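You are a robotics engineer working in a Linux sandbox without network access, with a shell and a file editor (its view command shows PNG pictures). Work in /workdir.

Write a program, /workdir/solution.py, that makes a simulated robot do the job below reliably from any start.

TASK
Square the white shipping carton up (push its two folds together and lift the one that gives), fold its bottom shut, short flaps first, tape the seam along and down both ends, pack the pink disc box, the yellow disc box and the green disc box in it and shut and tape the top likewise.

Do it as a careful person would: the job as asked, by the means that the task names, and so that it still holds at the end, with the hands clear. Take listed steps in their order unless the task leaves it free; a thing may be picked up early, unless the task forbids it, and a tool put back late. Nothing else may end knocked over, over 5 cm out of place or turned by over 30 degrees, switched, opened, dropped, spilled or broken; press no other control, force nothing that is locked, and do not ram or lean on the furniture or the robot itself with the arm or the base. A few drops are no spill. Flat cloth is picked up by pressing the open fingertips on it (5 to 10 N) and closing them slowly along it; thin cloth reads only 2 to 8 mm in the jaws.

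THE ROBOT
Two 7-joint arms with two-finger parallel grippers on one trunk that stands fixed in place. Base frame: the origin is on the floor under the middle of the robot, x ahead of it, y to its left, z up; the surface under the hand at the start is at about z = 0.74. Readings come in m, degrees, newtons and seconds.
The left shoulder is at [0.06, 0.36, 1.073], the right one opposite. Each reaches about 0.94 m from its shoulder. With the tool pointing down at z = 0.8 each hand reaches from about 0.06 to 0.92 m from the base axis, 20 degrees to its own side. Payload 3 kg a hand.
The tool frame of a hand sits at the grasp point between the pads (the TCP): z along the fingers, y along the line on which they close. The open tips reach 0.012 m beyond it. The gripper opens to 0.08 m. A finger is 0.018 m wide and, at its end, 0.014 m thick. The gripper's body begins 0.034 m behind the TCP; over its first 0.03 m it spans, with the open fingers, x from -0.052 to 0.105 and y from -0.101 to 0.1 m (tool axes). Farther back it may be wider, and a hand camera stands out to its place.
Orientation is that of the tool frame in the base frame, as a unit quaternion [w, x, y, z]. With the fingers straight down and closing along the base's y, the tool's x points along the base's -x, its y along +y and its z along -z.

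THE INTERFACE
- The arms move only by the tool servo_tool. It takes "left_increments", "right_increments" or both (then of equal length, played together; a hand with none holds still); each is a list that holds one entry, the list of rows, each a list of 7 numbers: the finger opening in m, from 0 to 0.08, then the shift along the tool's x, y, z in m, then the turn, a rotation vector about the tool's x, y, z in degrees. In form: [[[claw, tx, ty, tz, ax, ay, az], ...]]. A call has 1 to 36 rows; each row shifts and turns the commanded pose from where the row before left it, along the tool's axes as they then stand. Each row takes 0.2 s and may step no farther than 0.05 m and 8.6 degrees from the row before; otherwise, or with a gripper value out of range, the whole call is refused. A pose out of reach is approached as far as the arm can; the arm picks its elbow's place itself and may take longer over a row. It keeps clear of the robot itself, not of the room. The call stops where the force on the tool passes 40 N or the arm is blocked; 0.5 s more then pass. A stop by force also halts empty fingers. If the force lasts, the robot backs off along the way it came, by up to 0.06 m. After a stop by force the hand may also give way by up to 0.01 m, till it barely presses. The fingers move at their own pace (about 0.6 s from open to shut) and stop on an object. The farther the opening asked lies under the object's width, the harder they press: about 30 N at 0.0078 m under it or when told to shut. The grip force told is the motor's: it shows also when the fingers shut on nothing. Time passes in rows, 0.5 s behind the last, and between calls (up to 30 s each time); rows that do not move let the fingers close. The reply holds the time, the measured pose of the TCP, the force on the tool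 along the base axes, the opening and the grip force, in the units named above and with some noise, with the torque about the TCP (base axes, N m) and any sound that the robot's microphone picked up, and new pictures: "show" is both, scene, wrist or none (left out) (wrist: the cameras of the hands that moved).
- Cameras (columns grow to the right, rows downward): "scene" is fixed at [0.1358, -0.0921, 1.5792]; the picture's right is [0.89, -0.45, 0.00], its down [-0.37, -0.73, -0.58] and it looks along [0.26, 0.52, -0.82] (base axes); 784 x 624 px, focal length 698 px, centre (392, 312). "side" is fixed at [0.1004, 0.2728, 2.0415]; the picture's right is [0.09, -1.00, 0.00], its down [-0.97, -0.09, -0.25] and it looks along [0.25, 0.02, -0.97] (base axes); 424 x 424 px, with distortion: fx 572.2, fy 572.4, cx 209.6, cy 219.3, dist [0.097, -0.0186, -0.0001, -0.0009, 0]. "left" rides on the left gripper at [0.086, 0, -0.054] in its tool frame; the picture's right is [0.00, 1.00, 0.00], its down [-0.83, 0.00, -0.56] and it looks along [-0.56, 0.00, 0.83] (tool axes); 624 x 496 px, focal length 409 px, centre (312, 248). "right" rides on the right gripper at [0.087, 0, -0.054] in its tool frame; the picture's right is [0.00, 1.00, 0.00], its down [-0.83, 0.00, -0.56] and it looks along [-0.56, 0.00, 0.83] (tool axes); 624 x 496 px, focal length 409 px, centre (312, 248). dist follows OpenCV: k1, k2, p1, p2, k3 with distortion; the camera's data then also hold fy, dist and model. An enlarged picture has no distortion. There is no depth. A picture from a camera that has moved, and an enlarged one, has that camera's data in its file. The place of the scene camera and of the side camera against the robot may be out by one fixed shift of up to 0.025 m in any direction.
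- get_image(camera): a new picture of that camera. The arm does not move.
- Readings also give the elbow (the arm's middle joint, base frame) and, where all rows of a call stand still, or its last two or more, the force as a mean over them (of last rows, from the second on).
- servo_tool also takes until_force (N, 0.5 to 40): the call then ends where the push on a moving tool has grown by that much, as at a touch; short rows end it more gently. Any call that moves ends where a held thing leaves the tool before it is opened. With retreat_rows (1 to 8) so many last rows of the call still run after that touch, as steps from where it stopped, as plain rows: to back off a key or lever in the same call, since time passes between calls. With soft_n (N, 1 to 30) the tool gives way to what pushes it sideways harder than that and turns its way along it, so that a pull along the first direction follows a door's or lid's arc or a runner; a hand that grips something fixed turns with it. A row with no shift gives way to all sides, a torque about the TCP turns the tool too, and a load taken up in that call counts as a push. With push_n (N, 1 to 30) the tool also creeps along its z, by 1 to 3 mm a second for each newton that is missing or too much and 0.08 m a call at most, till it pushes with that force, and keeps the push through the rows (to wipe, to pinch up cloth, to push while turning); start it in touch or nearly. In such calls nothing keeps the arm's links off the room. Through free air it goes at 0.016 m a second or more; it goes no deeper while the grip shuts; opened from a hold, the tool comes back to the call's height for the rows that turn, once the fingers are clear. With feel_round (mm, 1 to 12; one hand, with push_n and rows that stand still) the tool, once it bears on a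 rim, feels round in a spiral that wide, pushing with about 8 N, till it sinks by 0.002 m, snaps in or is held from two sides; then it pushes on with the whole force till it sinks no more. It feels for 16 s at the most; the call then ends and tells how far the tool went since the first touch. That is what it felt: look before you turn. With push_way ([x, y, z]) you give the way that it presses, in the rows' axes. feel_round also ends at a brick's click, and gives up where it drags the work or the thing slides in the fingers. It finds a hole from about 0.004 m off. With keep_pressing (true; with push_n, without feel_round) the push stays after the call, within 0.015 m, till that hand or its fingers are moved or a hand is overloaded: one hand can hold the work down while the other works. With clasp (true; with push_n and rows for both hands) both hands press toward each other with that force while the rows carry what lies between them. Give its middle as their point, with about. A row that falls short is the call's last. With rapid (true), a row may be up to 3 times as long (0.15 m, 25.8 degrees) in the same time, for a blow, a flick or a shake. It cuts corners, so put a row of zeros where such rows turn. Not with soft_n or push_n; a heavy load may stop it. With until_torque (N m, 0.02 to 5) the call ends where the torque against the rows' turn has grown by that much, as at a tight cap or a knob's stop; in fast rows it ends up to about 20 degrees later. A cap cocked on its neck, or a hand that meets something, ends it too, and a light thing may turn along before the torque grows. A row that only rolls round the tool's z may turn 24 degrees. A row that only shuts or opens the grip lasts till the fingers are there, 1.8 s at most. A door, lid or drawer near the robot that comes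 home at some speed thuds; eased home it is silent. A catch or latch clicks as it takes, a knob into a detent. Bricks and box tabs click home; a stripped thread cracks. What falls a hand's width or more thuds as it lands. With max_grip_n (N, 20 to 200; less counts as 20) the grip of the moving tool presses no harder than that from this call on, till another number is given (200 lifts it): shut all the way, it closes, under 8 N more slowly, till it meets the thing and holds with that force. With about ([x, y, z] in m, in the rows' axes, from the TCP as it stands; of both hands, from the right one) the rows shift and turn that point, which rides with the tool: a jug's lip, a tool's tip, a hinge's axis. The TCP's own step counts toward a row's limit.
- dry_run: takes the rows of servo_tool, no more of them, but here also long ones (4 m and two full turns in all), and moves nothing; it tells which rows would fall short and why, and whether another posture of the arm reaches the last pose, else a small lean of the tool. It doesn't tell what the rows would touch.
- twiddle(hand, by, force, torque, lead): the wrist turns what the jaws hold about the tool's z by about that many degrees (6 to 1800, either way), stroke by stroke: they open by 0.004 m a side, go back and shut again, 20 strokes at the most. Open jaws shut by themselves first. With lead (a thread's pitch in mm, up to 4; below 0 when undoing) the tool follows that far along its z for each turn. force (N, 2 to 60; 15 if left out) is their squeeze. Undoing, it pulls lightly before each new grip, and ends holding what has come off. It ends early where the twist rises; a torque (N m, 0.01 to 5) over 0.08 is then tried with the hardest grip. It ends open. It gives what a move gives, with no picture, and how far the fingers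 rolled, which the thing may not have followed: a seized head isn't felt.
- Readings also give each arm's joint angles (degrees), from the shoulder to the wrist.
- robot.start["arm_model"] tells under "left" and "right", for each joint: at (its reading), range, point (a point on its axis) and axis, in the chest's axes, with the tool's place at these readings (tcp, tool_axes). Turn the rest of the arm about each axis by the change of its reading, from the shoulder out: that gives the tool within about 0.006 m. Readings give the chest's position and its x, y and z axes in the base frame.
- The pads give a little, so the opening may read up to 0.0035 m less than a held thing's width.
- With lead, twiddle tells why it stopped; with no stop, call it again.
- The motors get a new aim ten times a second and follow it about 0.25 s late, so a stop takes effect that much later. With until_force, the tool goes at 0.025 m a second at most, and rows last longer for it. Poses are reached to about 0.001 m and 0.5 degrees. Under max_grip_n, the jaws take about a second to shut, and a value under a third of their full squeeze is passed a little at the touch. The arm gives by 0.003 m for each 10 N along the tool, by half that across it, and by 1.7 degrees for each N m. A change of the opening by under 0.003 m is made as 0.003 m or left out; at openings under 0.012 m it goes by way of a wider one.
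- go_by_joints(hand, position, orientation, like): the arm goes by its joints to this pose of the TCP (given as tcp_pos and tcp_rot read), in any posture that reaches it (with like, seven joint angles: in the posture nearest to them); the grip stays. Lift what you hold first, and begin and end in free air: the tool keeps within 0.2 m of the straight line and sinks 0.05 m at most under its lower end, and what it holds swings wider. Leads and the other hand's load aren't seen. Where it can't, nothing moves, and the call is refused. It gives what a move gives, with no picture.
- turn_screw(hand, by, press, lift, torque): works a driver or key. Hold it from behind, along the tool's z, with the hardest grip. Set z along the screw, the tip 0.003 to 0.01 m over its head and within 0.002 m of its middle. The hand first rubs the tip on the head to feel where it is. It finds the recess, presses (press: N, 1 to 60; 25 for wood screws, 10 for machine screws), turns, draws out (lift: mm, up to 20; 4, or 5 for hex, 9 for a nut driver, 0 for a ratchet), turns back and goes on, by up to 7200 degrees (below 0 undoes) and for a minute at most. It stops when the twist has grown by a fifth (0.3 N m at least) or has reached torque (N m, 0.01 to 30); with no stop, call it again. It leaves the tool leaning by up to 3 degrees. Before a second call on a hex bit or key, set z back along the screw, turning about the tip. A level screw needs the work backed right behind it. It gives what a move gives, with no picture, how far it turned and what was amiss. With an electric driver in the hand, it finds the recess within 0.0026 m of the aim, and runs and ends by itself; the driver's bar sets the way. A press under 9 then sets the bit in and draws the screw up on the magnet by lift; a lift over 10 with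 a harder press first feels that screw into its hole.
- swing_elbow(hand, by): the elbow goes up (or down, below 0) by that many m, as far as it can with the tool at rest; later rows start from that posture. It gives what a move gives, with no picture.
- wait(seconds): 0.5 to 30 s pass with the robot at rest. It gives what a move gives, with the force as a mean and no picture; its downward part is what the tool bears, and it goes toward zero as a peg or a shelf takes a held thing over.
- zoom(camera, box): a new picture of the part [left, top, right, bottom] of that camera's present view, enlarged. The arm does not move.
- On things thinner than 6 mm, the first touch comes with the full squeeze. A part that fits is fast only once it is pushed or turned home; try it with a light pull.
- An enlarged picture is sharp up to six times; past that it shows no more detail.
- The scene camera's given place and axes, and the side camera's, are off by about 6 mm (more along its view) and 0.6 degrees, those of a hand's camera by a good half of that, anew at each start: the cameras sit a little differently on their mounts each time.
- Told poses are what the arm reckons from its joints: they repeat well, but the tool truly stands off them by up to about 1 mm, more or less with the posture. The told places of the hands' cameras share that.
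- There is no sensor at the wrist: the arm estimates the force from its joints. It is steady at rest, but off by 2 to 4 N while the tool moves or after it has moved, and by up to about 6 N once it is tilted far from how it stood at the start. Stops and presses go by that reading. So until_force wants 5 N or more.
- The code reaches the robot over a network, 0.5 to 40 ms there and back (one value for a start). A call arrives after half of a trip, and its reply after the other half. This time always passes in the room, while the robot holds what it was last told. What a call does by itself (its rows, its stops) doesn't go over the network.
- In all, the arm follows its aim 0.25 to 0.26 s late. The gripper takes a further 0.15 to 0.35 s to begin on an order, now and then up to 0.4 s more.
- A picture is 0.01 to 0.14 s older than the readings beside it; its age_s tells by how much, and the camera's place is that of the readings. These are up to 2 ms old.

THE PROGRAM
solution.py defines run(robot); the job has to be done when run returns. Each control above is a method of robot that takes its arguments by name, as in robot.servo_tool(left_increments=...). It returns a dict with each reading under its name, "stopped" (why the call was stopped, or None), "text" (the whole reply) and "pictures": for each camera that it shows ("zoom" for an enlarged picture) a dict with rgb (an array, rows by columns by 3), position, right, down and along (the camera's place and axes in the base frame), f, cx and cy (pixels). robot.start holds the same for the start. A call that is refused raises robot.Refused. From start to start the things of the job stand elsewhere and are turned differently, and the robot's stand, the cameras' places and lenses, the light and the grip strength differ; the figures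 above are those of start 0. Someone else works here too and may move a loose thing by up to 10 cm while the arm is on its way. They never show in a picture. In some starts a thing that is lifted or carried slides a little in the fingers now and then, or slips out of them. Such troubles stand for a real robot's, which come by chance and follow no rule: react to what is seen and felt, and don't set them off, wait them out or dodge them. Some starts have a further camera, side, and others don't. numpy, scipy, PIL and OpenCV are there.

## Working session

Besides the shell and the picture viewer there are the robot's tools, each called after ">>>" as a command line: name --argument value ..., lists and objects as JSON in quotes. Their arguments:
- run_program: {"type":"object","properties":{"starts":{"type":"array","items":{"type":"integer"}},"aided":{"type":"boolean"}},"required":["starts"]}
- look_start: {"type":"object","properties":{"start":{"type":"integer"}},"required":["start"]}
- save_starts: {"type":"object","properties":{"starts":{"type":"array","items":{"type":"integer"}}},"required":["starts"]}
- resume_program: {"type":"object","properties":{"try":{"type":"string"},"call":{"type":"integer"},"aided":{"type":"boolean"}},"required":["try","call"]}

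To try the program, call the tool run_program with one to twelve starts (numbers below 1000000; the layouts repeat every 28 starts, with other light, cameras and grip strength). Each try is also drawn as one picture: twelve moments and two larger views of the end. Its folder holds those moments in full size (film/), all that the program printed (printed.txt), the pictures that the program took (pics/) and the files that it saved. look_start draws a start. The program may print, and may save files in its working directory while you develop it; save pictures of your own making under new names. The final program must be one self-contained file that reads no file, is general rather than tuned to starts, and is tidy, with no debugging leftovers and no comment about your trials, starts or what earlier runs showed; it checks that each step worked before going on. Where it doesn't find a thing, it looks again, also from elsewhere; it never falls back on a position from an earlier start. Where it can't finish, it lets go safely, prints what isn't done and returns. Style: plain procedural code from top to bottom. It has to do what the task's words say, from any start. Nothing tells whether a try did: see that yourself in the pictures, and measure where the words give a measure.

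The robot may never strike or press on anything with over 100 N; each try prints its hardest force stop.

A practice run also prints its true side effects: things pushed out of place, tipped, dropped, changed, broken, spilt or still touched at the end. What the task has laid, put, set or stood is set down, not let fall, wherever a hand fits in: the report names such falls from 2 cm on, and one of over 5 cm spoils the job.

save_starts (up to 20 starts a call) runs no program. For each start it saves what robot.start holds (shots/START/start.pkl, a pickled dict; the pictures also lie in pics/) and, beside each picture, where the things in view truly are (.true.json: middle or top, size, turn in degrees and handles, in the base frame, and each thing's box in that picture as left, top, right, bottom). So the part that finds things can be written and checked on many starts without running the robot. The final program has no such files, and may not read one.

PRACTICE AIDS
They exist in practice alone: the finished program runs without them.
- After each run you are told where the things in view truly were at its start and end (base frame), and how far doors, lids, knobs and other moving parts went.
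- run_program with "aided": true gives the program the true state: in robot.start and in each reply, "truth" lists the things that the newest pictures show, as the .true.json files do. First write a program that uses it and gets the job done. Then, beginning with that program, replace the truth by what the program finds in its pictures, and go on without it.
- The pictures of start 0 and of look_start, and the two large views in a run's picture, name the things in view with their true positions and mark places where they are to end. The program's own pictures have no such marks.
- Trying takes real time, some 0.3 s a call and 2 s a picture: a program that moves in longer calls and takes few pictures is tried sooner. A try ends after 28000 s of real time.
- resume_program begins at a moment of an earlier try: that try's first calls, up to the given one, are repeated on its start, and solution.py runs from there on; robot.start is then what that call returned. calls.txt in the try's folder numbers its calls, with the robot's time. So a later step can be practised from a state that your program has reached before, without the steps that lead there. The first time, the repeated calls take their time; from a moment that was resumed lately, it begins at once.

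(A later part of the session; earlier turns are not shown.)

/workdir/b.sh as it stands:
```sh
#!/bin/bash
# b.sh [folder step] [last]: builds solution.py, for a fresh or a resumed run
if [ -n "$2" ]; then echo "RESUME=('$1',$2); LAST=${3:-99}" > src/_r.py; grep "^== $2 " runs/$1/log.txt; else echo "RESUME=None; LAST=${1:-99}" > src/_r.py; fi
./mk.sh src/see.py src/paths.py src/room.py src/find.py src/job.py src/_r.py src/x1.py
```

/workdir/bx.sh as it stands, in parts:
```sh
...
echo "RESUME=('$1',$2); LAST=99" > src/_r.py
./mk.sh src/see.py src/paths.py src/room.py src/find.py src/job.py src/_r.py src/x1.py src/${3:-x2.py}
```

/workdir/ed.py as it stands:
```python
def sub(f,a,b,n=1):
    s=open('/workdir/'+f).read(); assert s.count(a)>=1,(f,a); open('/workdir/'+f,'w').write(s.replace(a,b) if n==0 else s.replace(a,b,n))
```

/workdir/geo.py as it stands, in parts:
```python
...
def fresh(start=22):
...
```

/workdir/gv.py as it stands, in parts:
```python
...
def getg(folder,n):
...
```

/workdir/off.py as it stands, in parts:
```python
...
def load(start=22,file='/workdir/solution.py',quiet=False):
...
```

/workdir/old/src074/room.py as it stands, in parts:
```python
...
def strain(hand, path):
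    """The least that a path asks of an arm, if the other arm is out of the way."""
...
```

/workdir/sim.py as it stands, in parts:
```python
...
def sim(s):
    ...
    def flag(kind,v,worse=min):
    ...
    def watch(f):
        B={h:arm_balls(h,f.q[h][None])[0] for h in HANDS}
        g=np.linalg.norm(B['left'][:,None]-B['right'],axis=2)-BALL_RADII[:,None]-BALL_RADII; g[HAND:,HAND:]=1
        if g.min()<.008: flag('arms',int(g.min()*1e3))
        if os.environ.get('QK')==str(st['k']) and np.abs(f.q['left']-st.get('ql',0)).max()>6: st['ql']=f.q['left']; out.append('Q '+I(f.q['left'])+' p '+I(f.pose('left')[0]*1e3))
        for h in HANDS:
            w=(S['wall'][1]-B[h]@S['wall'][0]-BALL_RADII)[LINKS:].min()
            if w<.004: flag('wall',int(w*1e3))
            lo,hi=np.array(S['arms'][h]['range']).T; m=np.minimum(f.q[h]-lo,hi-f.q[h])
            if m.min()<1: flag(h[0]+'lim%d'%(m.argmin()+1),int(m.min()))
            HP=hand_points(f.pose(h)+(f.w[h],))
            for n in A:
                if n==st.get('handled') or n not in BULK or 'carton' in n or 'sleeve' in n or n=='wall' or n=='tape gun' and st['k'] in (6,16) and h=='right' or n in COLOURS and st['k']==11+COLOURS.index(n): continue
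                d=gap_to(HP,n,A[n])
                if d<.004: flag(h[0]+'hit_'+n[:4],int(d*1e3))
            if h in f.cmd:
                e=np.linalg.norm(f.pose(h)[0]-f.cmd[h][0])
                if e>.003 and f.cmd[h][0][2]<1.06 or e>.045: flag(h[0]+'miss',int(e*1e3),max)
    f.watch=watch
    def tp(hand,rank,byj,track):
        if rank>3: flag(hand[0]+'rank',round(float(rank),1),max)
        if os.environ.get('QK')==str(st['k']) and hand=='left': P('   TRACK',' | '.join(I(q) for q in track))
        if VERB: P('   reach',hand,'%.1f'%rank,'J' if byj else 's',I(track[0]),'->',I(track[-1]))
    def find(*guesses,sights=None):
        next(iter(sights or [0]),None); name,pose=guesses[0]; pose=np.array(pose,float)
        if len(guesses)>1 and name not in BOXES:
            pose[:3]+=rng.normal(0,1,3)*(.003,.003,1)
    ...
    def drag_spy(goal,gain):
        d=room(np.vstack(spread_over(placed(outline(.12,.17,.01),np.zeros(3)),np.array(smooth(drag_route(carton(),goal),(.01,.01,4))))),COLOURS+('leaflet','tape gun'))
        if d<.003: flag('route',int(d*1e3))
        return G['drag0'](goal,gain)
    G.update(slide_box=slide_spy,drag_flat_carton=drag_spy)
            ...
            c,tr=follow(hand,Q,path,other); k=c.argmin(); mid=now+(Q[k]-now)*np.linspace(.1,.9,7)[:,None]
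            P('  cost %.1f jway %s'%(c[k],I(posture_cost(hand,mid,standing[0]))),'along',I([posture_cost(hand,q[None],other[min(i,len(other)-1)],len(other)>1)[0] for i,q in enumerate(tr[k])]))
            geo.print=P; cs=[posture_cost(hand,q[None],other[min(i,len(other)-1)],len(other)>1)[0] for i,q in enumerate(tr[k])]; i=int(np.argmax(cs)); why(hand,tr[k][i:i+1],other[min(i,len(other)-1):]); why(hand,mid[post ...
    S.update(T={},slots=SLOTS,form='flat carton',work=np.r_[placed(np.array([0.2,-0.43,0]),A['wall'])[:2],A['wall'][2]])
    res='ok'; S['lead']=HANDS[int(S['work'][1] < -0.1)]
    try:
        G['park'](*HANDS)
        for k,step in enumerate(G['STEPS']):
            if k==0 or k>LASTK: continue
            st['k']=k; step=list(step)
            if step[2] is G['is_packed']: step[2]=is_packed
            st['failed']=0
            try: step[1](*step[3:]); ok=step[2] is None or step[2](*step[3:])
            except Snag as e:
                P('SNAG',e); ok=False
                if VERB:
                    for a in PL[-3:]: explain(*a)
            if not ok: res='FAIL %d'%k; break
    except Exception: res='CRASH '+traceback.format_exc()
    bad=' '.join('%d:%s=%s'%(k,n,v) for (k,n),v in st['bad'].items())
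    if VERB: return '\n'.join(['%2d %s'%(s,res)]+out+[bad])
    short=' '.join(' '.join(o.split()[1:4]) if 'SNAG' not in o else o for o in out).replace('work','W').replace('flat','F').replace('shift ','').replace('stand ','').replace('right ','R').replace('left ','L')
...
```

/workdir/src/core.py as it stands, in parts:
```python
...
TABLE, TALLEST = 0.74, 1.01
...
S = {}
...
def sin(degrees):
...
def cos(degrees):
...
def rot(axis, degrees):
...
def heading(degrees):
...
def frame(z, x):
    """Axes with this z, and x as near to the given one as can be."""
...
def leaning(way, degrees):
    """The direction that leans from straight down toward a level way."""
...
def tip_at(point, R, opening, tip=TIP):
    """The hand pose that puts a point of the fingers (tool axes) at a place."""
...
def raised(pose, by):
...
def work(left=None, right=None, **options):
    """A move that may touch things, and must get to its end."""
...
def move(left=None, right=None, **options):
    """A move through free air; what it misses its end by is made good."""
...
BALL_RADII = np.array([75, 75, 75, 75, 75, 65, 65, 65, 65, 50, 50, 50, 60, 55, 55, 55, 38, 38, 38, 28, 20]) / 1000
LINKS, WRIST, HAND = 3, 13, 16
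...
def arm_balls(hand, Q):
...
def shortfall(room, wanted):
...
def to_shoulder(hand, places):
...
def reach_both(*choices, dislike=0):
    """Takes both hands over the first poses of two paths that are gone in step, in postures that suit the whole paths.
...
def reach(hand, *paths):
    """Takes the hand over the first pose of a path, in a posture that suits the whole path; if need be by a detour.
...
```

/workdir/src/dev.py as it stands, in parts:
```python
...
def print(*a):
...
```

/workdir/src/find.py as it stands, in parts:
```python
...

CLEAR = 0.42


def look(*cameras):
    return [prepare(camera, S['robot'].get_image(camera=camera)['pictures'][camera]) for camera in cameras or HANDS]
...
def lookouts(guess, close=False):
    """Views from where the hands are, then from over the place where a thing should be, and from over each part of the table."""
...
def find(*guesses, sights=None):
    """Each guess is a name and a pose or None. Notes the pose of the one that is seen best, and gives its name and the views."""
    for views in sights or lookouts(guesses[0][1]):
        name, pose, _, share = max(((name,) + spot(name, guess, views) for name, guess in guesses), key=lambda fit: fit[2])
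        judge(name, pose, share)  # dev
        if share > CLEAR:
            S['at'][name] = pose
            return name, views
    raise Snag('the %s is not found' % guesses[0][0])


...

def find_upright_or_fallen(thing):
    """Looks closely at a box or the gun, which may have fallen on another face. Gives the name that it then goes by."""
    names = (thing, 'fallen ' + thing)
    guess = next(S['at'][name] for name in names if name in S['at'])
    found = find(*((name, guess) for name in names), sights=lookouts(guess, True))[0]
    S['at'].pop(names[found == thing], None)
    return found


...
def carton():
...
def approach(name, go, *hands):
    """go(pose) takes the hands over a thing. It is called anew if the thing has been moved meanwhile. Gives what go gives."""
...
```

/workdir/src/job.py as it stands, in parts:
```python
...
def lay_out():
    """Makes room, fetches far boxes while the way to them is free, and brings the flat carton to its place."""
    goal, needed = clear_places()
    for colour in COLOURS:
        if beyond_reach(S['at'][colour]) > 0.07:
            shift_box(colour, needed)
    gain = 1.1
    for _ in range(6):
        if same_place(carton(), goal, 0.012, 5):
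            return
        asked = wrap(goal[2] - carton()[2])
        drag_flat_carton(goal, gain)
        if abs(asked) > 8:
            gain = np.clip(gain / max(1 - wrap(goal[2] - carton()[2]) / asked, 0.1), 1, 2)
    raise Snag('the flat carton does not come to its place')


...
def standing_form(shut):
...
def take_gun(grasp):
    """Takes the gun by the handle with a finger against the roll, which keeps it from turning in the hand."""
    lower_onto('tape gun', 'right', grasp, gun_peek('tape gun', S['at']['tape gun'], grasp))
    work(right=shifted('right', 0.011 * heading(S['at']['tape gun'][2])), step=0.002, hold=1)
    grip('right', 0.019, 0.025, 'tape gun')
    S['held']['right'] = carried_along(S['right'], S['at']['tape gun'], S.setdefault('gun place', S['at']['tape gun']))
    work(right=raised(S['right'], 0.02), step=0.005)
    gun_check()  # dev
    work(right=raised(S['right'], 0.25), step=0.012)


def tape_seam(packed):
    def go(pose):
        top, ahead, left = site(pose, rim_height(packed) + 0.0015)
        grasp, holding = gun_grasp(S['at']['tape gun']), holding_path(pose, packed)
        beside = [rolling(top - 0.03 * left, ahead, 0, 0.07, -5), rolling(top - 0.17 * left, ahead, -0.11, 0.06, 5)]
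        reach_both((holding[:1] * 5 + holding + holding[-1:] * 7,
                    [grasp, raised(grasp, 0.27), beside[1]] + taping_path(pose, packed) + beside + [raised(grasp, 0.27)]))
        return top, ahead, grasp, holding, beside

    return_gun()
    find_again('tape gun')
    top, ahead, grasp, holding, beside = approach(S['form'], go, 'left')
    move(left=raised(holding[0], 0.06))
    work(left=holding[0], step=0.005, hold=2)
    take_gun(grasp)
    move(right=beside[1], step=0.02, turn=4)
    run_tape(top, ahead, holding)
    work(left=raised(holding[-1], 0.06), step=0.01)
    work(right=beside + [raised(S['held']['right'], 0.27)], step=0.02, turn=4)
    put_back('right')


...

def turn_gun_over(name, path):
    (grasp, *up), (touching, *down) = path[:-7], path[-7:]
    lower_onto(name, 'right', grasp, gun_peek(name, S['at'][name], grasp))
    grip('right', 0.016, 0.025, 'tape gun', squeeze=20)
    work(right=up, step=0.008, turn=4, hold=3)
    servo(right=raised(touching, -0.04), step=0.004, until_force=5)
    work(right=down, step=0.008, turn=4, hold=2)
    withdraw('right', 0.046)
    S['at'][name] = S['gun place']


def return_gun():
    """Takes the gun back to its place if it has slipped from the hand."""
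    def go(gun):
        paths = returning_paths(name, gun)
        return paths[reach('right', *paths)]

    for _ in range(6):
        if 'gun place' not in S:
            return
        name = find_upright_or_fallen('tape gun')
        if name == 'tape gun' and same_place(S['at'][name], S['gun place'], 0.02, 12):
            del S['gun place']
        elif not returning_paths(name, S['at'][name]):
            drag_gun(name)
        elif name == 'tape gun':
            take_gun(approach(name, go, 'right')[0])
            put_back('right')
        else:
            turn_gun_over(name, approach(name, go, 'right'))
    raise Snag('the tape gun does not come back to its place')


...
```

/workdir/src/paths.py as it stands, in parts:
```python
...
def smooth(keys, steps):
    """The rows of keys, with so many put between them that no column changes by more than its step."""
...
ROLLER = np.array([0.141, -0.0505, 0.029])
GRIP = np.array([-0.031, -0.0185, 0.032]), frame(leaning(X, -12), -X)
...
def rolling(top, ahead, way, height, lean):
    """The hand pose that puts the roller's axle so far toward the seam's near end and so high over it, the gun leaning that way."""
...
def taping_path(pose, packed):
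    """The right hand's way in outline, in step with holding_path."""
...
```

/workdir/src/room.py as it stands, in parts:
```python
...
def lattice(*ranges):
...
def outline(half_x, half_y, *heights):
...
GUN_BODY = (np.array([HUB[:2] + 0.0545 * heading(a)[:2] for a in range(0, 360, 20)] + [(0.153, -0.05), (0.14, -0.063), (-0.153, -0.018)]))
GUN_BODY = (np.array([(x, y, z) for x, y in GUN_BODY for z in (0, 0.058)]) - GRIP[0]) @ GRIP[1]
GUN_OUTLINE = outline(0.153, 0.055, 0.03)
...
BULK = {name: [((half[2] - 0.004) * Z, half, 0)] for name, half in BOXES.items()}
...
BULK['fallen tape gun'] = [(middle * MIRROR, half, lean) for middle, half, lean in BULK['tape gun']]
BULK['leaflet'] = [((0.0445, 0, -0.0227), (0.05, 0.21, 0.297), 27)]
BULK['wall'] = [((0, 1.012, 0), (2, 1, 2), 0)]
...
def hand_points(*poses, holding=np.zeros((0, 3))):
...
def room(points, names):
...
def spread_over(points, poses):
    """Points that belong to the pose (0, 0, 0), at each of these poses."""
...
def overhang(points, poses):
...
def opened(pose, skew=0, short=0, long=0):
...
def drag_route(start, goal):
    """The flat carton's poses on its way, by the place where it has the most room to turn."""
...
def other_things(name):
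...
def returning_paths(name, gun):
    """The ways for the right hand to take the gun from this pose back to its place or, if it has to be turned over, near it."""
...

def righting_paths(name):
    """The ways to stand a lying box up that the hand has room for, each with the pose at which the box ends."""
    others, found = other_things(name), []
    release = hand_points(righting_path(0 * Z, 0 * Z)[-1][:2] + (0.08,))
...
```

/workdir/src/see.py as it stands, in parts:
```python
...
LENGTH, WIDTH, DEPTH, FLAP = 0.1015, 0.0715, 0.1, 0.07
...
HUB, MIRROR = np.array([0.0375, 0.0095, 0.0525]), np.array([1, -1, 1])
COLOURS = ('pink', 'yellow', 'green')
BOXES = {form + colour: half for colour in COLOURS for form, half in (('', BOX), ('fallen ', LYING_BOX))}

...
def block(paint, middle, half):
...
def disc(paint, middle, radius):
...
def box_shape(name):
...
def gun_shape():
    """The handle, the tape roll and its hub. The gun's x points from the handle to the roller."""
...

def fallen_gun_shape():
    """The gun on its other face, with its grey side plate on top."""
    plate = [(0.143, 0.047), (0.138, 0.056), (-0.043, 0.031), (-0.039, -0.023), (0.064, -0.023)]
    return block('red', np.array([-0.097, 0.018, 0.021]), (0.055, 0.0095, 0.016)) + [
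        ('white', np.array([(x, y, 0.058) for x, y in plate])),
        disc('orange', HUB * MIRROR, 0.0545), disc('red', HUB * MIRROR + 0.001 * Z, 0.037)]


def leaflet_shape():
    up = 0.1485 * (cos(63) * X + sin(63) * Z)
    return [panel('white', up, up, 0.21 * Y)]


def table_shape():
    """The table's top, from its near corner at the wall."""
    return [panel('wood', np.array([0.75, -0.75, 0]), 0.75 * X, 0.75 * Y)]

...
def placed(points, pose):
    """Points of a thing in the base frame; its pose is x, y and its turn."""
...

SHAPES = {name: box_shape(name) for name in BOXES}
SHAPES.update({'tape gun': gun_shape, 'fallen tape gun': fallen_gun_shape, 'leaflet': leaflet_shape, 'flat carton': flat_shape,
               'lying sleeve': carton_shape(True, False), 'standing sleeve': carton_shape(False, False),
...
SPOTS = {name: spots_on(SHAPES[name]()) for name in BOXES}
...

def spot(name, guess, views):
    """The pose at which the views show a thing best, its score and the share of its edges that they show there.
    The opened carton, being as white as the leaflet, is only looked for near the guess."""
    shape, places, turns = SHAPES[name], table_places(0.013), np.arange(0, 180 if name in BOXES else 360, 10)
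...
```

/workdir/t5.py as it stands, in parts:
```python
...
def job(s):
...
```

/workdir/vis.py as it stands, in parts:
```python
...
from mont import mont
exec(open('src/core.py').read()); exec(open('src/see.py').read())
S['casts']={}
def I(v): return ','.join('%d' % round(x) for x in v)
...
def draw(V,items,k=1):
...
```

View /workdir/v/a.png

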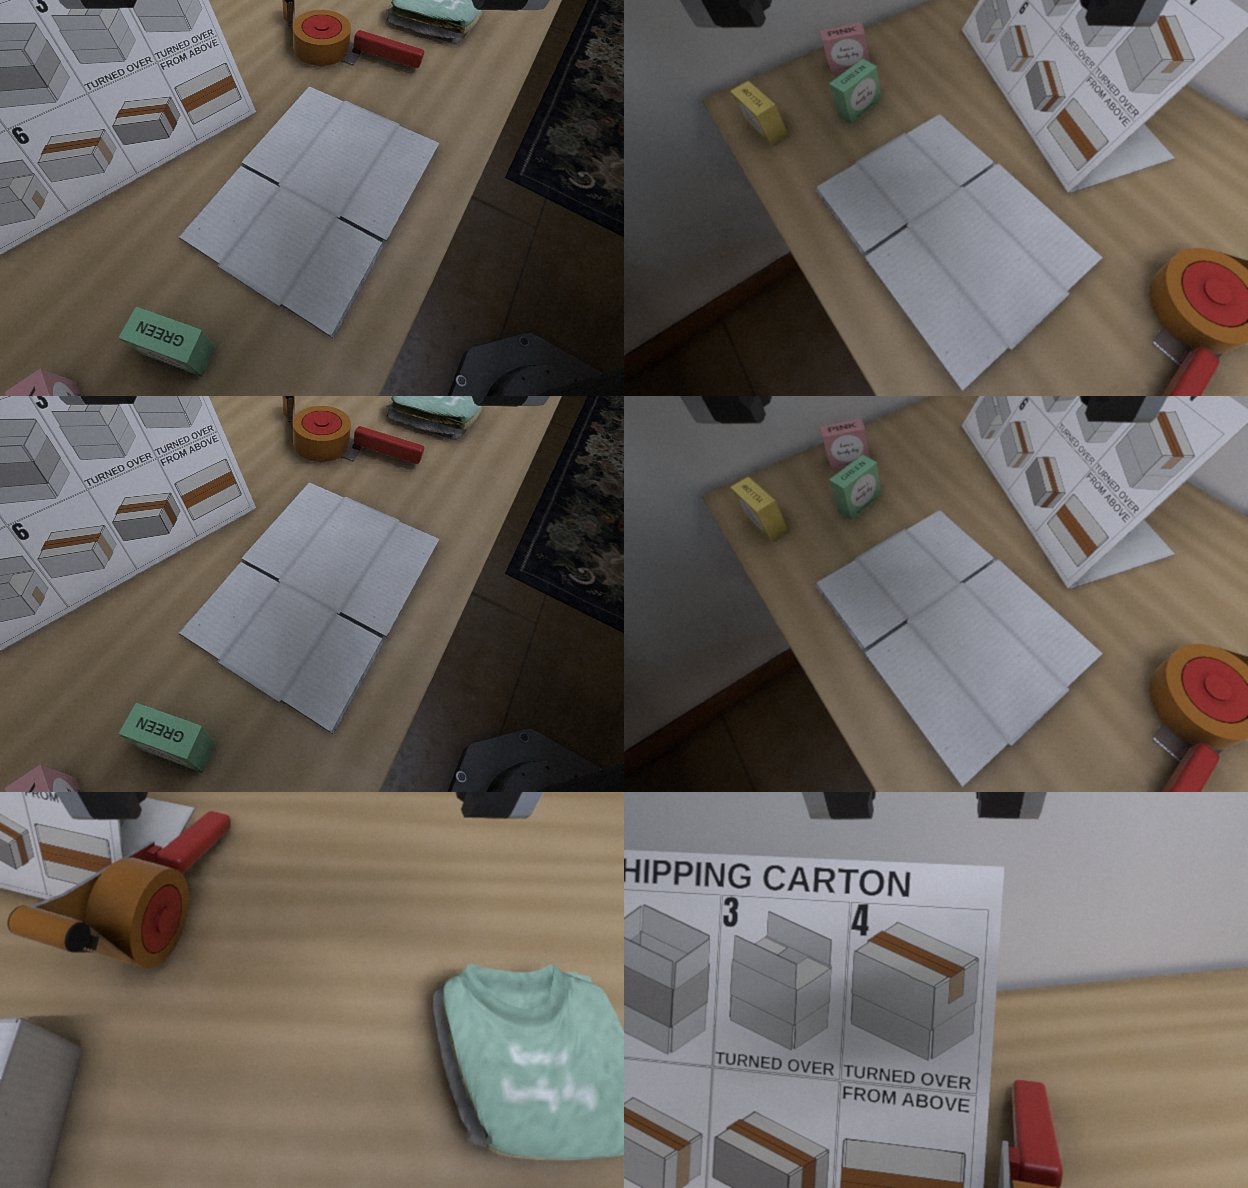

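```bash
cd /workdir && cat vis.py | head -30; cat > /tmp/e.py <<'E'
from ed import sub
V='src/see.py'
sub(V,'''def fallen_gun_shape():
    """The gun on its other face, with its grey side plate on top."""
    plate = [(0.143, 0.047), (0.138, 0.056), (-0.043, 0.031), (-0.039, -0.023), (0.064, -0.023)]
    return block('red', np.array([-0.097, 0.018, 0.021]), (0.055, 0.0095, 0.016)) + [
        ('white', np.array([(x, y, 0.058) for x, y in plate])),
        disc('orange', HUB * MIRROR, 0.0545), disc('red', HUB * MIRROR + 0.001 * Z, 0.037)]
''','''def fallen_gun_shape():
    """The gun on its other face, with its grey side plate on top."""
    return block('red', np.array([-0.097, 0.018, 0.021]), (0.055, 0.0095, 0.016)) + [
        ('white', PLATE * MIRROR + 0.058 * Z), disc('orange', HUB * MIRROR, 0.0545), disc('red', HUB * MIRROR + 0.001 * Z, 0.037)]


def on_edge(points, name):
    """Points of the gun as it stands on the end of its handle and on its roller or its roll."""
    roll, pitch, height = ON_EDGE[name]
    return (points - 0.029 * Z) @ (rot(Y, -pitch) @ rot(X, roll)).T + height * Z


def edgewise_gun_shape(name):
    faces = gun_shape() + [disc('orange', HUB - 0.047 * Z, 0.0545), ('wood', PLATE)]
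    return lambda: [(paint, on_edge(corners, name)) for paint, corners in faces]
''')
sub(V,'''COLOURS = ('pink', 'yellow', 'green')
''','''PLATE = np.array([(0.143, -0.047, 0), (0.138, -0.056, 0), (-0.043, -0.031, 0), (-0.039, 0.023, 0), (0.064, 0.023, 0)])
ON_EDGE = {'tape gun on its roller': (90, 7, 0.0456), 'tape gun on its roll': (-90, 22, 0.049)}
COLOURS = ('pink', 'yellow', 'green')
''')
sub(V,'''SHAPES = {name: box_shape(name) for name in BOXES}
''','''SHAPES = {name: box_shape(name) for name in BOXES} | {name: edgewise_gun_shape(name) for name in ON_EDGE}
''')
sub(V,'''

def spot(name, guess, views):''','''for form in ON_EDGE:
    SPOTS[form] = [('red', on_edge(np.array([x, -0.018, z]), form)) for x in np.linspace(-0.14, -0.05, 4) for z in (0.02, 0.037)] \\
        + [('orange', on_edge(HUB - z * Z, form) + 0.05 * (sin(a) * X + cos(a) * Z)) for z in (0.008, 0.04) for a in range(-75, 76, 30)]


def spot(name, guess, views):''')
E
python3 /tmp/e.py; cat > t38.py <<'E'
import sys,os; os.environ['OMP_NUM_THREADS']='1'
from gv import *
out=[]
for a in sys.argv[1:]:
    folder,n=a.split(':'); V,T=getg(folder,int(n)); t=T.get('red tape gun')
    R=[(name,)+spot(name,None,V) for name in SHAPES if 'gun' in name]
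    print(a,t and (I(np.array(t['centre'])*1e3),t['yaw'],t['tilt']),' | '.join('%s %s %.0f %.2f'%(r[0][-9:],I(r[1]*(1e3,1e3,1)),r[2],r[3]) for r in R))
    b=max(R,key=lambda r:r[2]); out+=draw(V,[(SHAPES[b[0]],b[1])])
if len(out)%2: out.append(out[0]*0)
cv2.imwrite('v/a.png',np.vstack([np.hstack(out[i:i+2])[100:] for i in range(0,len(out),2)]))
E
sed -i "s/^def I(v).*//" t38.py; python3 - <<'E'
s=open('/workdir/t38.py').read()
open('/workdir/t38.py','w').write(s.replace("out=[]","out=[]; I=lambda v:','.join('%d'%round(x) for x in v)",1))
E
python3 t38.py 111_start99:53 111_start99:54 111_start100:63 111_start100:64 111_start100:65 111_start100:67
```

```text
import pickle,cv2,numpy as np,time,glob,json
from mont import mont
exec(open('src/core.py').read()); exec(open('src/see.py').read())
S['casts']={}
def I(v): return ','.join('%d' % round(x) for x in v)
from lay import things
def load(s,f=None):
    pics,T=pickle.load(open(f or 'runs/053_start%d/g01_survey.pkl'%s,'rb')); st=pickle.load(open('shots/%d/start.pkl'%s,'rb'))
    S['casts']={}; S['mounts']=np.zeros((2,6)); yaw,near,left=find_table([prepare(c,st['pictures'][c]) for c in ('scene','left','right')])
    S['inward']=heading(yaw); S['corner']=near*heading(yaw)+left*heading(yaw+90)+TABLE*Z
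    V=[dict(prepare(c,pics[c]),rgb=pics[c]['rgb']) for c in HANDS if c in pics]
    S['V0']=[dict(prepare(c,st['pictures'][c]),rgb=st['pictures'][c]['rgb']) for c in HANDS]
    return V,T
def draw(V,items,k=1):
    out=[]
    for v in V:
        im=cv2.resize(v['rgb'][:,:,::-1].copy(),None,fx=k,fy=k,interpolation=cv2.INTER_CUBIC)
        for shape,pose in items:
            F=faces_at(shape,pose); m=edge_marks(F); seen,n,px,c=match_edges(v,F,m,2); P=project(v,mark_points(F,m)[0][seen])
            for p,q in zip(P,c): cv2.circle(im,tuple(int(round(x)) for x in ((p+.5)*k-.5)*8),9,(255,0,0) if q>.4 else (0,0,255),-1,cv2.LINE_AA,3)
        out.append(im[::-1,::-1].copy())
    return out
111_start99:53 ('594,-303,786', 13.0, 90) ts roller 593,-303,14 61 0.67 |  its roll 594,-304,12 7 0.38 | tape gun 533,183,283 2 0.22 |  tape gun 626,70,172 -15 0.25
111_start99:54 None ts roller 454,79,-1 -6 0.32 |  its roll 463,79,359 -14 0.28 | tape gun 335,540,0 0 0.00 |  tape gun 627,30,172 -8 0.29
111_start100:63 ('817,-45,789', 162.0, 90) ts roller 996,-130,320 17 0.61 |  its roll 818,-46,162 47 0.54 | tape gun 836,-40,143 10 0.42 |  tape gun 796,109,301 -3 0.32
111_start100:64 None ts roller 541,93,1 -6 0.31 |  its roll 803,-37,164 -4 0.32 | tape gun 904,-82,143 3 0.26 |  tape gun 492,141,352 -3 0.32
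111_start100:65 None ts roller 1038,545,-3 0 0.00 |  its roll 1045,513,0 0 0.00 | tape gun 1045,539,0 0 0.00 |  tape gun 788,17,66 6 0.52
111_start100:67 None ts roller 809,-44,164 11 0.41 |  its roll 817,-46,162 48 0.53 | tape gun 1015,-125,317 1 0.36 |  tape gun 938,72,72 -13 0.27
```

View /workdir/v/a.png

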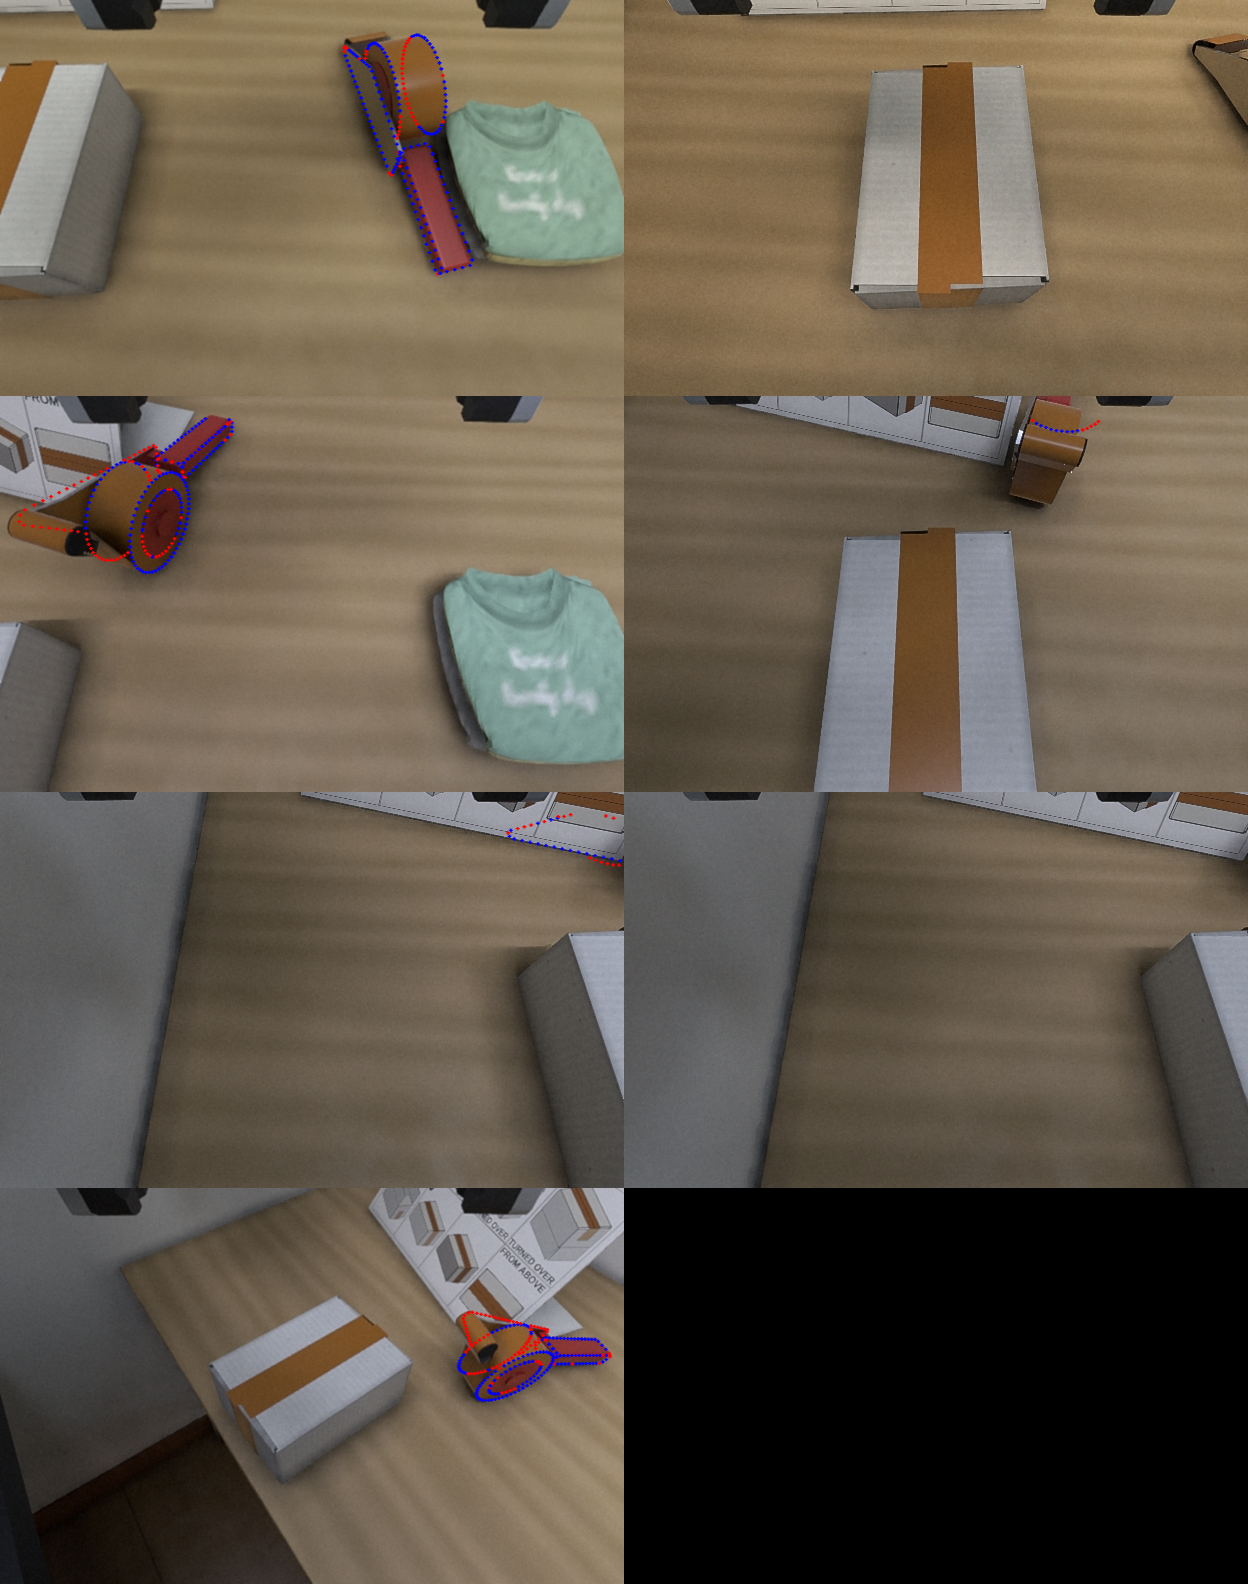

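```bash
cd /workdir && cat v/sim_c.txt | cut -c1-200 | grep -v -E "ok [0-9]+s \| W [^|]*\| $"; cat > /tmp/e.py <<'E'
from ed import sub
V='src/see.py'; R='src/room.py'; J='src/job.py'; F='src/find.py'; P='src/paths.py'
sub(F,'''        name, pose, _, share = max(''','''        name, pose, score, share = max(''')
sub(F,"if share > CLEAR:","if share > 0.42 and score > 12:")
sub(F,'''CLEAR = 0.42


''','')
sub(F,'''def find_upright_or_fallen(thing):
    """Looks closely at a box or the gun, which may have fallen on another face. Gives the name that it then goes by."""
    names = (thing, 'fallen ' + thing)
    guess = next(S['at'][name] for name in names if name in S['at'])
    found = find(*((name, guess) for name in names), sights=lookouts(guess, True))[0]
    S['at'].pop(names[found == thing], None)
    return found
''','''def find_upright_or_fallen(thing):
    """Looks closely at a box or the gun, which may have fallen on another face. Gives the name that it then goes by."""
    names = sorted((name for name in SHAPES if thing in name), key=len)
    guess = next(S['at'][name] for name in names if name in S['at'])
    found = find(*((name, guess) for name in names), sights=lookouts(guess, True))[0]
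    S['at'] = {name: pose for name, pose in S['at'].items() if name == found or name not in names}
    return found
''')
sub(R,'''BULK['leaflet'] =''','''BULK['tape gun on its roller'] = [((0.036, 0, 0), (0.055, 0.029, 0.114), 0), ((0, 0, 0), (0.153, 0.029, 0.06), 0)]
BULK['tape gun on its roll'] = BULK['tape gun on its roller'] + [((0.1, 0, 0), (0.035, 0.029, 0.16), 0)]
BULK['leaflet'] =''')
sub(R,'''def righting_paths(name):''','''def toppling_paths(name):
    """The ways for shut fingers to push the gun over from its edge; first toward the side that is free and nearer to its place."""
    gun, others, found = S['at'][name], other_things(name), []
    for side, ahead, askew, lean in lattice((90, -90), (0.04, 0.015, 0.065), np.arange(0, 360, 30), (0, 25, -25, 40)):
        way, facing = heading(gun[2] + side), heading(gun[2] + askew)
        path = [tip_at(placed(ahead * X + 0.088 * Z, gun) + by * way, frame(leaning(facing, lean), facing), 0.0) for by in (-0.055, 0.04)]
        gap = min(room(hand_points(path[0], raised(path[0], 0.05)), others + [name]), room(hand_points(path[1]), others))
        landing = gun + np.r_[0.08 * way[:2], 0]
        cost = 3 * shortfall(room(placed(GUN_OUTLINE, landing), others), 0.03) + overhang(outline(0.05, 0.05, 0), landing[None])[0]
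        cost += 15 * np.linalg.norm(landing[:2] - S['gun place'][:2]) + abs(lean) / 50 + 20 * abs(ahead - 0.04) + shortfall(gap, 0.02)
        if gap > 0.005:
            found.append((cost, path))
    return [path for _, path in sorted(found, key=lambda entry: entry[0])][:24]


def righting_paths(name):''')
sub(J,'''def turn_gun_over(name, path):''','''def topple_gun(name):
    def go(_):
        paths = toppling_paths(name)
        return paths[reach('right', *paths)]

    behind, beyond = approach(name, go, 'right')
    print('   shift: topple', name, I(S['at'][name] * (1e3, 1e3, 1)), I(behind[0] * 1e3), I(beyond[0] * 1e3))  # dev
    move(right=raised(behind, 0.04), step=0.02)
    work(right=behind, step=0.005, until_force=8)
    work(right=[beyond, raised(beyond, 0.04)], step=0.005)


def turn_gun_over(name, path):''')
sub(J,'''        elif not returning_paths(name, S['at'][name]):
''','''        elif name in ON_EDGE:
            topple_gun(name)
        elif not returning_paths(name, S['at'][name]):
''')
sub(J,'''    for _ in range(6):
        if 'gun place' not in S:''','''    for _ in range(8):
        if 'gun place' not in S:''')
E
python3 /tmp/e.py; grep -n CLEAR src/*.py; cat src/x1.py src/x2.py bx.sh; cat > t39.py <<'E'
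from t5 import *
import geo; G=geo.g
for run,name,pose in (('111_start99','tape gun on its roller',(.593,-.303,14)),('111_start100','tape gun on its roll',(.818,-.046,162))):
    S.clear(); f=fresh(int(run[9:])%28); st=pickle.load(open('runs/%s/state17.pkl'%run,'rb')); S.update(st); S['offline']=1; S['robot']=f
    S['at'].pop('tape gun'); S['at'][name]=np.array(pose)
    t=time.time(); P=toppling_paths(name); print(time.time()-t,len(P))
    for p in P[:10]: print(I(p[0][0]*1e3),I(p[1][0]*1e3),I(p[0][1][:,0]*100),I(p[0][1][:,2]*100),round(strain('right',p),1))
E
python3 t39.py
```

```text
 3 ok 23s | [0]SNAG elbow 6,-70,-13,165,-12,85,3 [0]SNAG elbow 6,-70,-13,165,-12,85,3 [0]SNAG elbow 6,-70,-13,165,-12,85,3 W 492,105,0 0.4+0.7 F 445,91,5 0.8+1.3 | 


def RESUMING(robot, to_do):
    S['k'] = -1
    if RESUME:
        folder, first = RESUME
        S.update(pickle.load(open('/workdir/runs/%s/state%02d.pkl' % (folder, first), 'rb'))); take_reply(robot.start)
        for h in HANDS:
            if np.linalg.norm(measured(h)[0] - S[h][0]) > 0.005: sync(h)
        del to_do[:first]; S['k'] = first - 1
    S['robot'] = Spy(robot)
def CRASHED():
    import traceback; print('SNAG', traceback.format_exc())
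_begin = begin
def begin(robot):
    if RESUME:
        s0 = pickle.load(open('/workdir/shots/0/start.pkl', 'rb'))
        for k in ('arm_model', 'chest position'): robot.start.setdefault(k, s0[k])
    _begin(robot)
_R = RESUMING
def RESUMING(robot, to_do):
    global LAST
    _R(robot, to_do); S['gun place'] = S['at']['tape gun']; LAST = RESUME[1] + 1
    for h in HANDS: S[h] = measured(h) + (0.08,)
#!/bin/bash
# bx.sh folder step file: a resumed experiment
echo "RESUME=('$1',$2); LAST=99" > src/_r.py
./mk.sh src/see.py src/paths.py src/room.py src/find.py src/job.py src/_r.py src/x1.py src/${3:-x2.py}
0.2963979244232178 24
645,-347,840 622,-255,840 -24,97,0 0,0,-100 0.0
645,-347,840 622,-255,840 24,-97,0 0,0,-100 0.0
645,-347,840 622,-255,840 28,96,0 0,0,-100 0.2
645,-347,840 622,-255,840 -28,-96,0 0,0,-100 0.0
645,-347,840 622,-255,840 -69,72,0 0,0,-100 0.0
645,-347,840 622,-255,840 69,-72,0 0,0,-100 0.0
645,-347,840 622,-255,840 97,24,0 0,0,-100 0.1
645,-347,840 622,-255,840 -97,-24,0 0,0,-100 0.0
646,-352,839 623,-259,839 -22,88,42 -10,41,-91 0.0
646,-352,839 623,-259,839 22,-88,-42 -10,41,-91 0.0
0.3564119338989258 5
816,13,839 787,-78,839 -86,28,-42 40,-13,-91 0.1
778,27,839 749,-63,839 -89,-19,42 -41,-9,-91 inf
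761,-93,837 790,-3,837 24,73,64 20,61,-77 0.1
782,-92,839 811,-2,839 -86,28,-42 40,-13,-91 0.1
737,-86,837 766,5,837 24,73,64 20,61,-77 0.0
```

```bash
cd /workdir && cat > /tmp/e.py <<'E'
from ed import sub
V='src/see.py'; R='src/room.py'; J='src/job.py'; F='src/find.py'; P='src/paths.py'
sub(J,'''        beside = [rolling(top - 0.03 * left, ahead, 0, 0.07, -5), rolling(top - 0.17 * left, ahead, -0.11, 0.06, 5)]
        reach_both((holding[:1] * 5 + holding + holding[-1:] * 7,
                    [grasp, raised(grasp, 0.27), beside[1]] + taping_path(pose, packed) + beside + [raised(grasp, 0.27)]))
        return top, ahead, grasp, holding, beside
''','''        beside = [rolling(top - 0.03 * left, ahead, 0.02, 0.05, 5), rolling(top - 0.14 * left, ahead, -0.05, 0.035, 10)]
        reach_both((holding[:1] * 5 + holding + holding[-1:] * 7,
                    [grasp, raised(grasp, 0.08), beside[1]] + taping_path(pose, packed) + beside + [raised(grasp, 0.08)]))
        return top, ahead, grasp, holding, beside
''')
sub(J,'''    work(right=beside + [raised(S['held']['right'], 0.27)], step=0.02, turn=4)
''','''    work(right=beside + [raised(S['held']['right'], 0.08)], step=0.02, turn=4)
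''')
sub(J,'''    work(right=raised(S['right'], 0.25), step=0.012)
''','''    work(right=raised(S['right'], 0.06), step=0.012)
''')
sub('sim.py',"""            HP=hand_points(f.pose(h)+(f.w[h],))
""","""            HP=hand_points(f.pose(h)+(f.w[h],))
            if h=='right' and st['k'] in (6,16) and 'right' in S['held']:
                p,R=f.pose(h); GP=p+GUN_BODY@R.T; c=carton(); loc=(GP-placed(0*Z,c))@rot(Z,c[2]); side=loc[:,1].mean()
                if side<-.05 and p[2]>.85:
                    top=.172 if st['k']==6 else .102; d=np.max(np.abs(loc-(0,0,0))-(LENGTH,WIDTH,top),1).min()
                    if d<.02: flag('gun_carton',int(d*1e3))
                    if loc[:,2].min()<.04: flag('gun_table',int(loc[:,2].min()*1e3))
                    b=arm_balls(h,f.q[h][None])[0]; low=(b[:,2]-BALL_RADII)[LINKS:HAND].min()-TABLE
                    if low<.12: flag('armlow',int(low*1e3))
                d=cKDTree(hand_points(f.pose('left')+(f.w['left'],))).query(np.vstack([GP,HP]))[0].min()
                if d<.022: flag('gun_left',int(d*1e3))
                d=np.linalg.norm(to_shoulder('right',p-.25*R[:,2]))
                if d<.31: flag('cramp',int(d*1e3))
                d=room(GP,[n for n in A if n in BOXES or n=='leaflet'])
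                if d<.015: flag('gun_other',int(d*1e3))
""")
sub('sim.py',"""            if k==0 or k>LASTK: continue
""","""            if k==0 or k>LASTK: continue
            if os.environ.get('ONLY') and k>1 and k not in (6,16):
                if k in (3,9): A.pop(S['form']); S['form']=standing_form(k==9); A[S['form']]=opened(S['work'],0,80,50)
                if k in (11,12,13): del A[COLOURS[k-11]]
                continue
""")
E
python3 /tmp/e.py; ONLY=1 timeout 570 python3 sim.py 0 3 7 8 15 16 20 21 25 27 2>&1 | sed 's/\[0\]SNAG elbow [^ ]* //g' | cut -c1-260
```

```text
 0 ok 123s | W 429,138,0 0.7+3.5 F 435,195,15 4.4+4.0 | 6:gun_carton=19 6:gun_left=9 6:cramp=287 16:gun_left=9 16:cramp=287
 3 ok 79s | W 494,51,0 0.6+0.7 F 445,91,5 1.2+1.3 | 6:gun_carton=19 6:gun_left=9 6:cramp=262 16:gun_left=9 16:cramp=262
 7 ok 74s | W 505,75,0 0.2+0.4 F 475,105,10 0.5+0.9 | 6:gun_carton=19 6:gun_left=9 6:cramp=286 16:gun_left=9 16:cramp=286
 8 ok 102s | W 628,-254,-12 7.3+1.7 F 565,-327,-25 1.5+1.6 green 912,-94,-53 | 6:gun_carton=19 6:gun_left=9 6:cramp=307 16:gun_left=9 16:cramp=307
15 ok 69s | W 527,83,0 0.3+0.1 F 440,92,5 0.6+1.3 | 6:gun_carton=19 6:gun_left=9 6:cramp=308 16:gun_left=9 16:cramp=308
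16 ok 80s | W 537,99,0 0.3+0.1 F 525,60,0 0.1+0.9 | 6:gun_carton=19 6:gun_left=9 16:gun_left=9
20 ok 81s | W 502,124,0 0.2+0.5 F 460,175,10 3.0+2.9 | 1:route=-3 6:gun_carton=19 6:gun_left=9 16:gun_left=9
21 ok 76s | W 525,102,0 0.1+0.2 F 397,57,0 1.7+1.6 | 0:wall=0 6:gun_carton=19 6:gun_left=9 16:gun_left=9
25 ok 205s | W 638,-265,-6 6.5+1.8 F 636,-337,15 1.1+2.6 green 906,-153,-31 | 6:gun_carton=19 6:gun_left=9 16:gun_left=9
27 ok 102s | W 487,95,0 0.2+0.8 F 475,110,5 0.9+1.3 | 6:gun_carton=19 6:gun_left=9 6:cramp=287 16:gun_left=9 16:cramp=287
```

```bash
cd /workdir && cut -c1-130 v/sim_b.txt | sed 's/\[0\]SNAG elbow [^ ]* //g'; python3 - <<'E'
from ed import sub
sub('sim.py',"if d<.022: flag('gun_left',int(d*1e3))","if d<.022: flag('gun_left%d'%(np.round(((p+R@GRIP[1].T@(ROLLER-GRIP[0])-placed(0*Z,c))@rot(Z,c[2]))[0]*20)*50),int(d*1e3))")
sub('sim.py',"""        d=room(np.vstack(spread_over(placed(outline(.12,.17,.01),np.zeros(3)),np.array(smooth(drag_route(carton(),goal),(.01,.01,4))))),COLOURS+('leaflet','tape gun'))
        if d<.003: flag('route',int(d*1e3))
""","""        for n in COLOURS+('leaflet','tape gun'):
            d=room(np.vstack(spread_over(placed(outline(.12,.17,.01),np.zeros(3)),np.array(smooth(drag_route(carton(),goal),(.01,.01,4))))),[n])
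            if d<.003: flag('route_'+n[:4],int(d*1e3))
""")
E
ONLY=1 timeout 570 python3 sim.py -l 6 20 16 2>&1 | sed 's/\[0\]SNAG elbow [^ ]* //g' | cut -c1-260
```

```text
 0 ok 88s | W 429,138,0 0.7+3.5 F 435,195,15 4.4+4.0 R43 R25 | 
 1 ok 52s | W 541,98,0 0.3+0.1 F 559,94,-15 0.7+1.1 R33 R25 | 
 2 ok 59s | W 559,104,0 0.4+0.2 F 621,168,-15 2.6+1.2 pink 604,334,118 R24 R25 | 
 3 ok 66s | W 494,5
 4 ok 49s | W 528,126,0 0.1+0.2 F 570,180,-10 1.1+1.1 R43 R25 | 
 5 ok 67s | W 512,109,0 0.0+0.3 F 445,98,5 1.2+1.4 R24 R25 green 529,583,-122 | 
 6 ok 51s | W 511,118,6 0.1+0.5 F 483,160,15 1.5+1.0 R24 R25 | 
 7 ok 64s | W 505,75,0 0.2+0.4 F 475,105,10 0.5+0.9 R24 R25 green 446,505,14 | 
 8 ok 124s | W 628,-254,-12 7.3+1.7 F 565,-327,-25 1.5+1.6 green 912,-94,-53 R24 R45 pink 757,-81,158 yellow 874,-200,93 green 852
 9 ok 97s | W 533,147,0 0.2+0.3 F 635,225,-20 3.1+1.8 green 692,419,119 R33 R25 pink 486,357,166 yellow 608,516,-154 | 
10 ok 65s | W 588,102,0 0.7+0.4 F 525,135,5 1.9+1.8 yellow 520,247,-56 R24 R25 pink 528,449,-24 | 
11 ok 65s | W 559,115,0 0.3+0.2 F 664,223,0 2.6+1.1 green 679,365,43 R24 R25 yellow 470,312,47 | 3:wall=2
12 ok 53s | W 546,102,0 0.1+0.1 F 519,136,10 1.3+0.9 R24 R25 pink 534,450,178 | 
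13 ok 63s | W 530,84,0 0.3+0.1 F 470,75,5 1.0+1.0 R24 R25 yellow 510,474,35 | 
14 ok 62s | W 562,111,0 0.3+0.2 F 614,196,-10 2.2+1.5 R33 R25 yellow 597,514,-165 | 3:rmiss=3
15 ok 52s | W 527,83,0 0.3+0.1 F 440,92,5 0.6+1.3 R24 R25 | 
16 ok 71s | W 537,99,0 0.3+0.1 F 525,60,0 0.1+0.9 R24 R25 pink 677,457,-19 | 11:wall=3
17 ok 76s | W 509,90,0 0.1+0.3 F 675,166,10 2.1+1.0 R24 R25 pink 474,536,153 yellow 683,506,26 | 11:wall=3
18 ok 50s | W 533,89,0 0.1+0.1 F 477,84,1 -0.9+1.1 R24 R25 | 
19 ok 511s | W 532,141,0 0.1+0.3 F 468,176,10 1.9+5.1 pink 423,410,-77 R33 R25 | 
20 ok 521s | W 502,124,0 0.2+0.5 F 640,235,10 4.3+1.0 pink 623,484,180 yellow 600,391,64 R24 R25 | 
21 ok 108s | W 525,102,0 0.1+0.2 F 397,57,0 1.7+1.6 R24 R25 | 0:wall=0
22 ok 73s | W 525,88,0 0.2+0.2 F 539,125,-5 0.5+1.1 R33 R25 | 6:rlim2=-4 12:wall=3
23 ok 317s | W 559,97,0 0.4+0.1 F 532,54,0 0.4+0.9 R24 R25 pink 558,343,23 yellow 670,312,-9 | 
24 ok 215s | W 552,97,0 0.3+0.1 F 494,55,0 0.8+0.9 R24 R25 | 
25 ok 376s | W 638,-265,-6 6.5+1.8 F 655,-273,-10 1.5+2.1 yellow 766,-110,147 green 906,-153,-31 R43 R45 pink 811,-24,73 yellow 72
26 ok 119s | W 528,106,0 0.1+0.2 F 585,160,-15 1.3+1.1 R43 R25 | 
27 ok 128s | W 487,95,0 0.2+0.8 F 475,110,5 0.9+1.3 R24 R25 | 
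20 ok 55s | W 502,124,0 0.2+0.5 F 460,175,10 3.0+2.9 | 1:route_tape=-3 6:gun_carton=19 6:gun_left0=9 6:gun_left-50=13
16 ok 54s | W 537,99,0 0.3+0.1 F 525,60,0 0.1+0.9 | 6:gun_carton=19 6:gun_left0=9 6:gun_left-50=13
```

```bash
cd /workdir && ./b.sh 111_start99 17
```

```text
== 17 put the tape gun back t=1068 call=439 g=52 cpu=102
```

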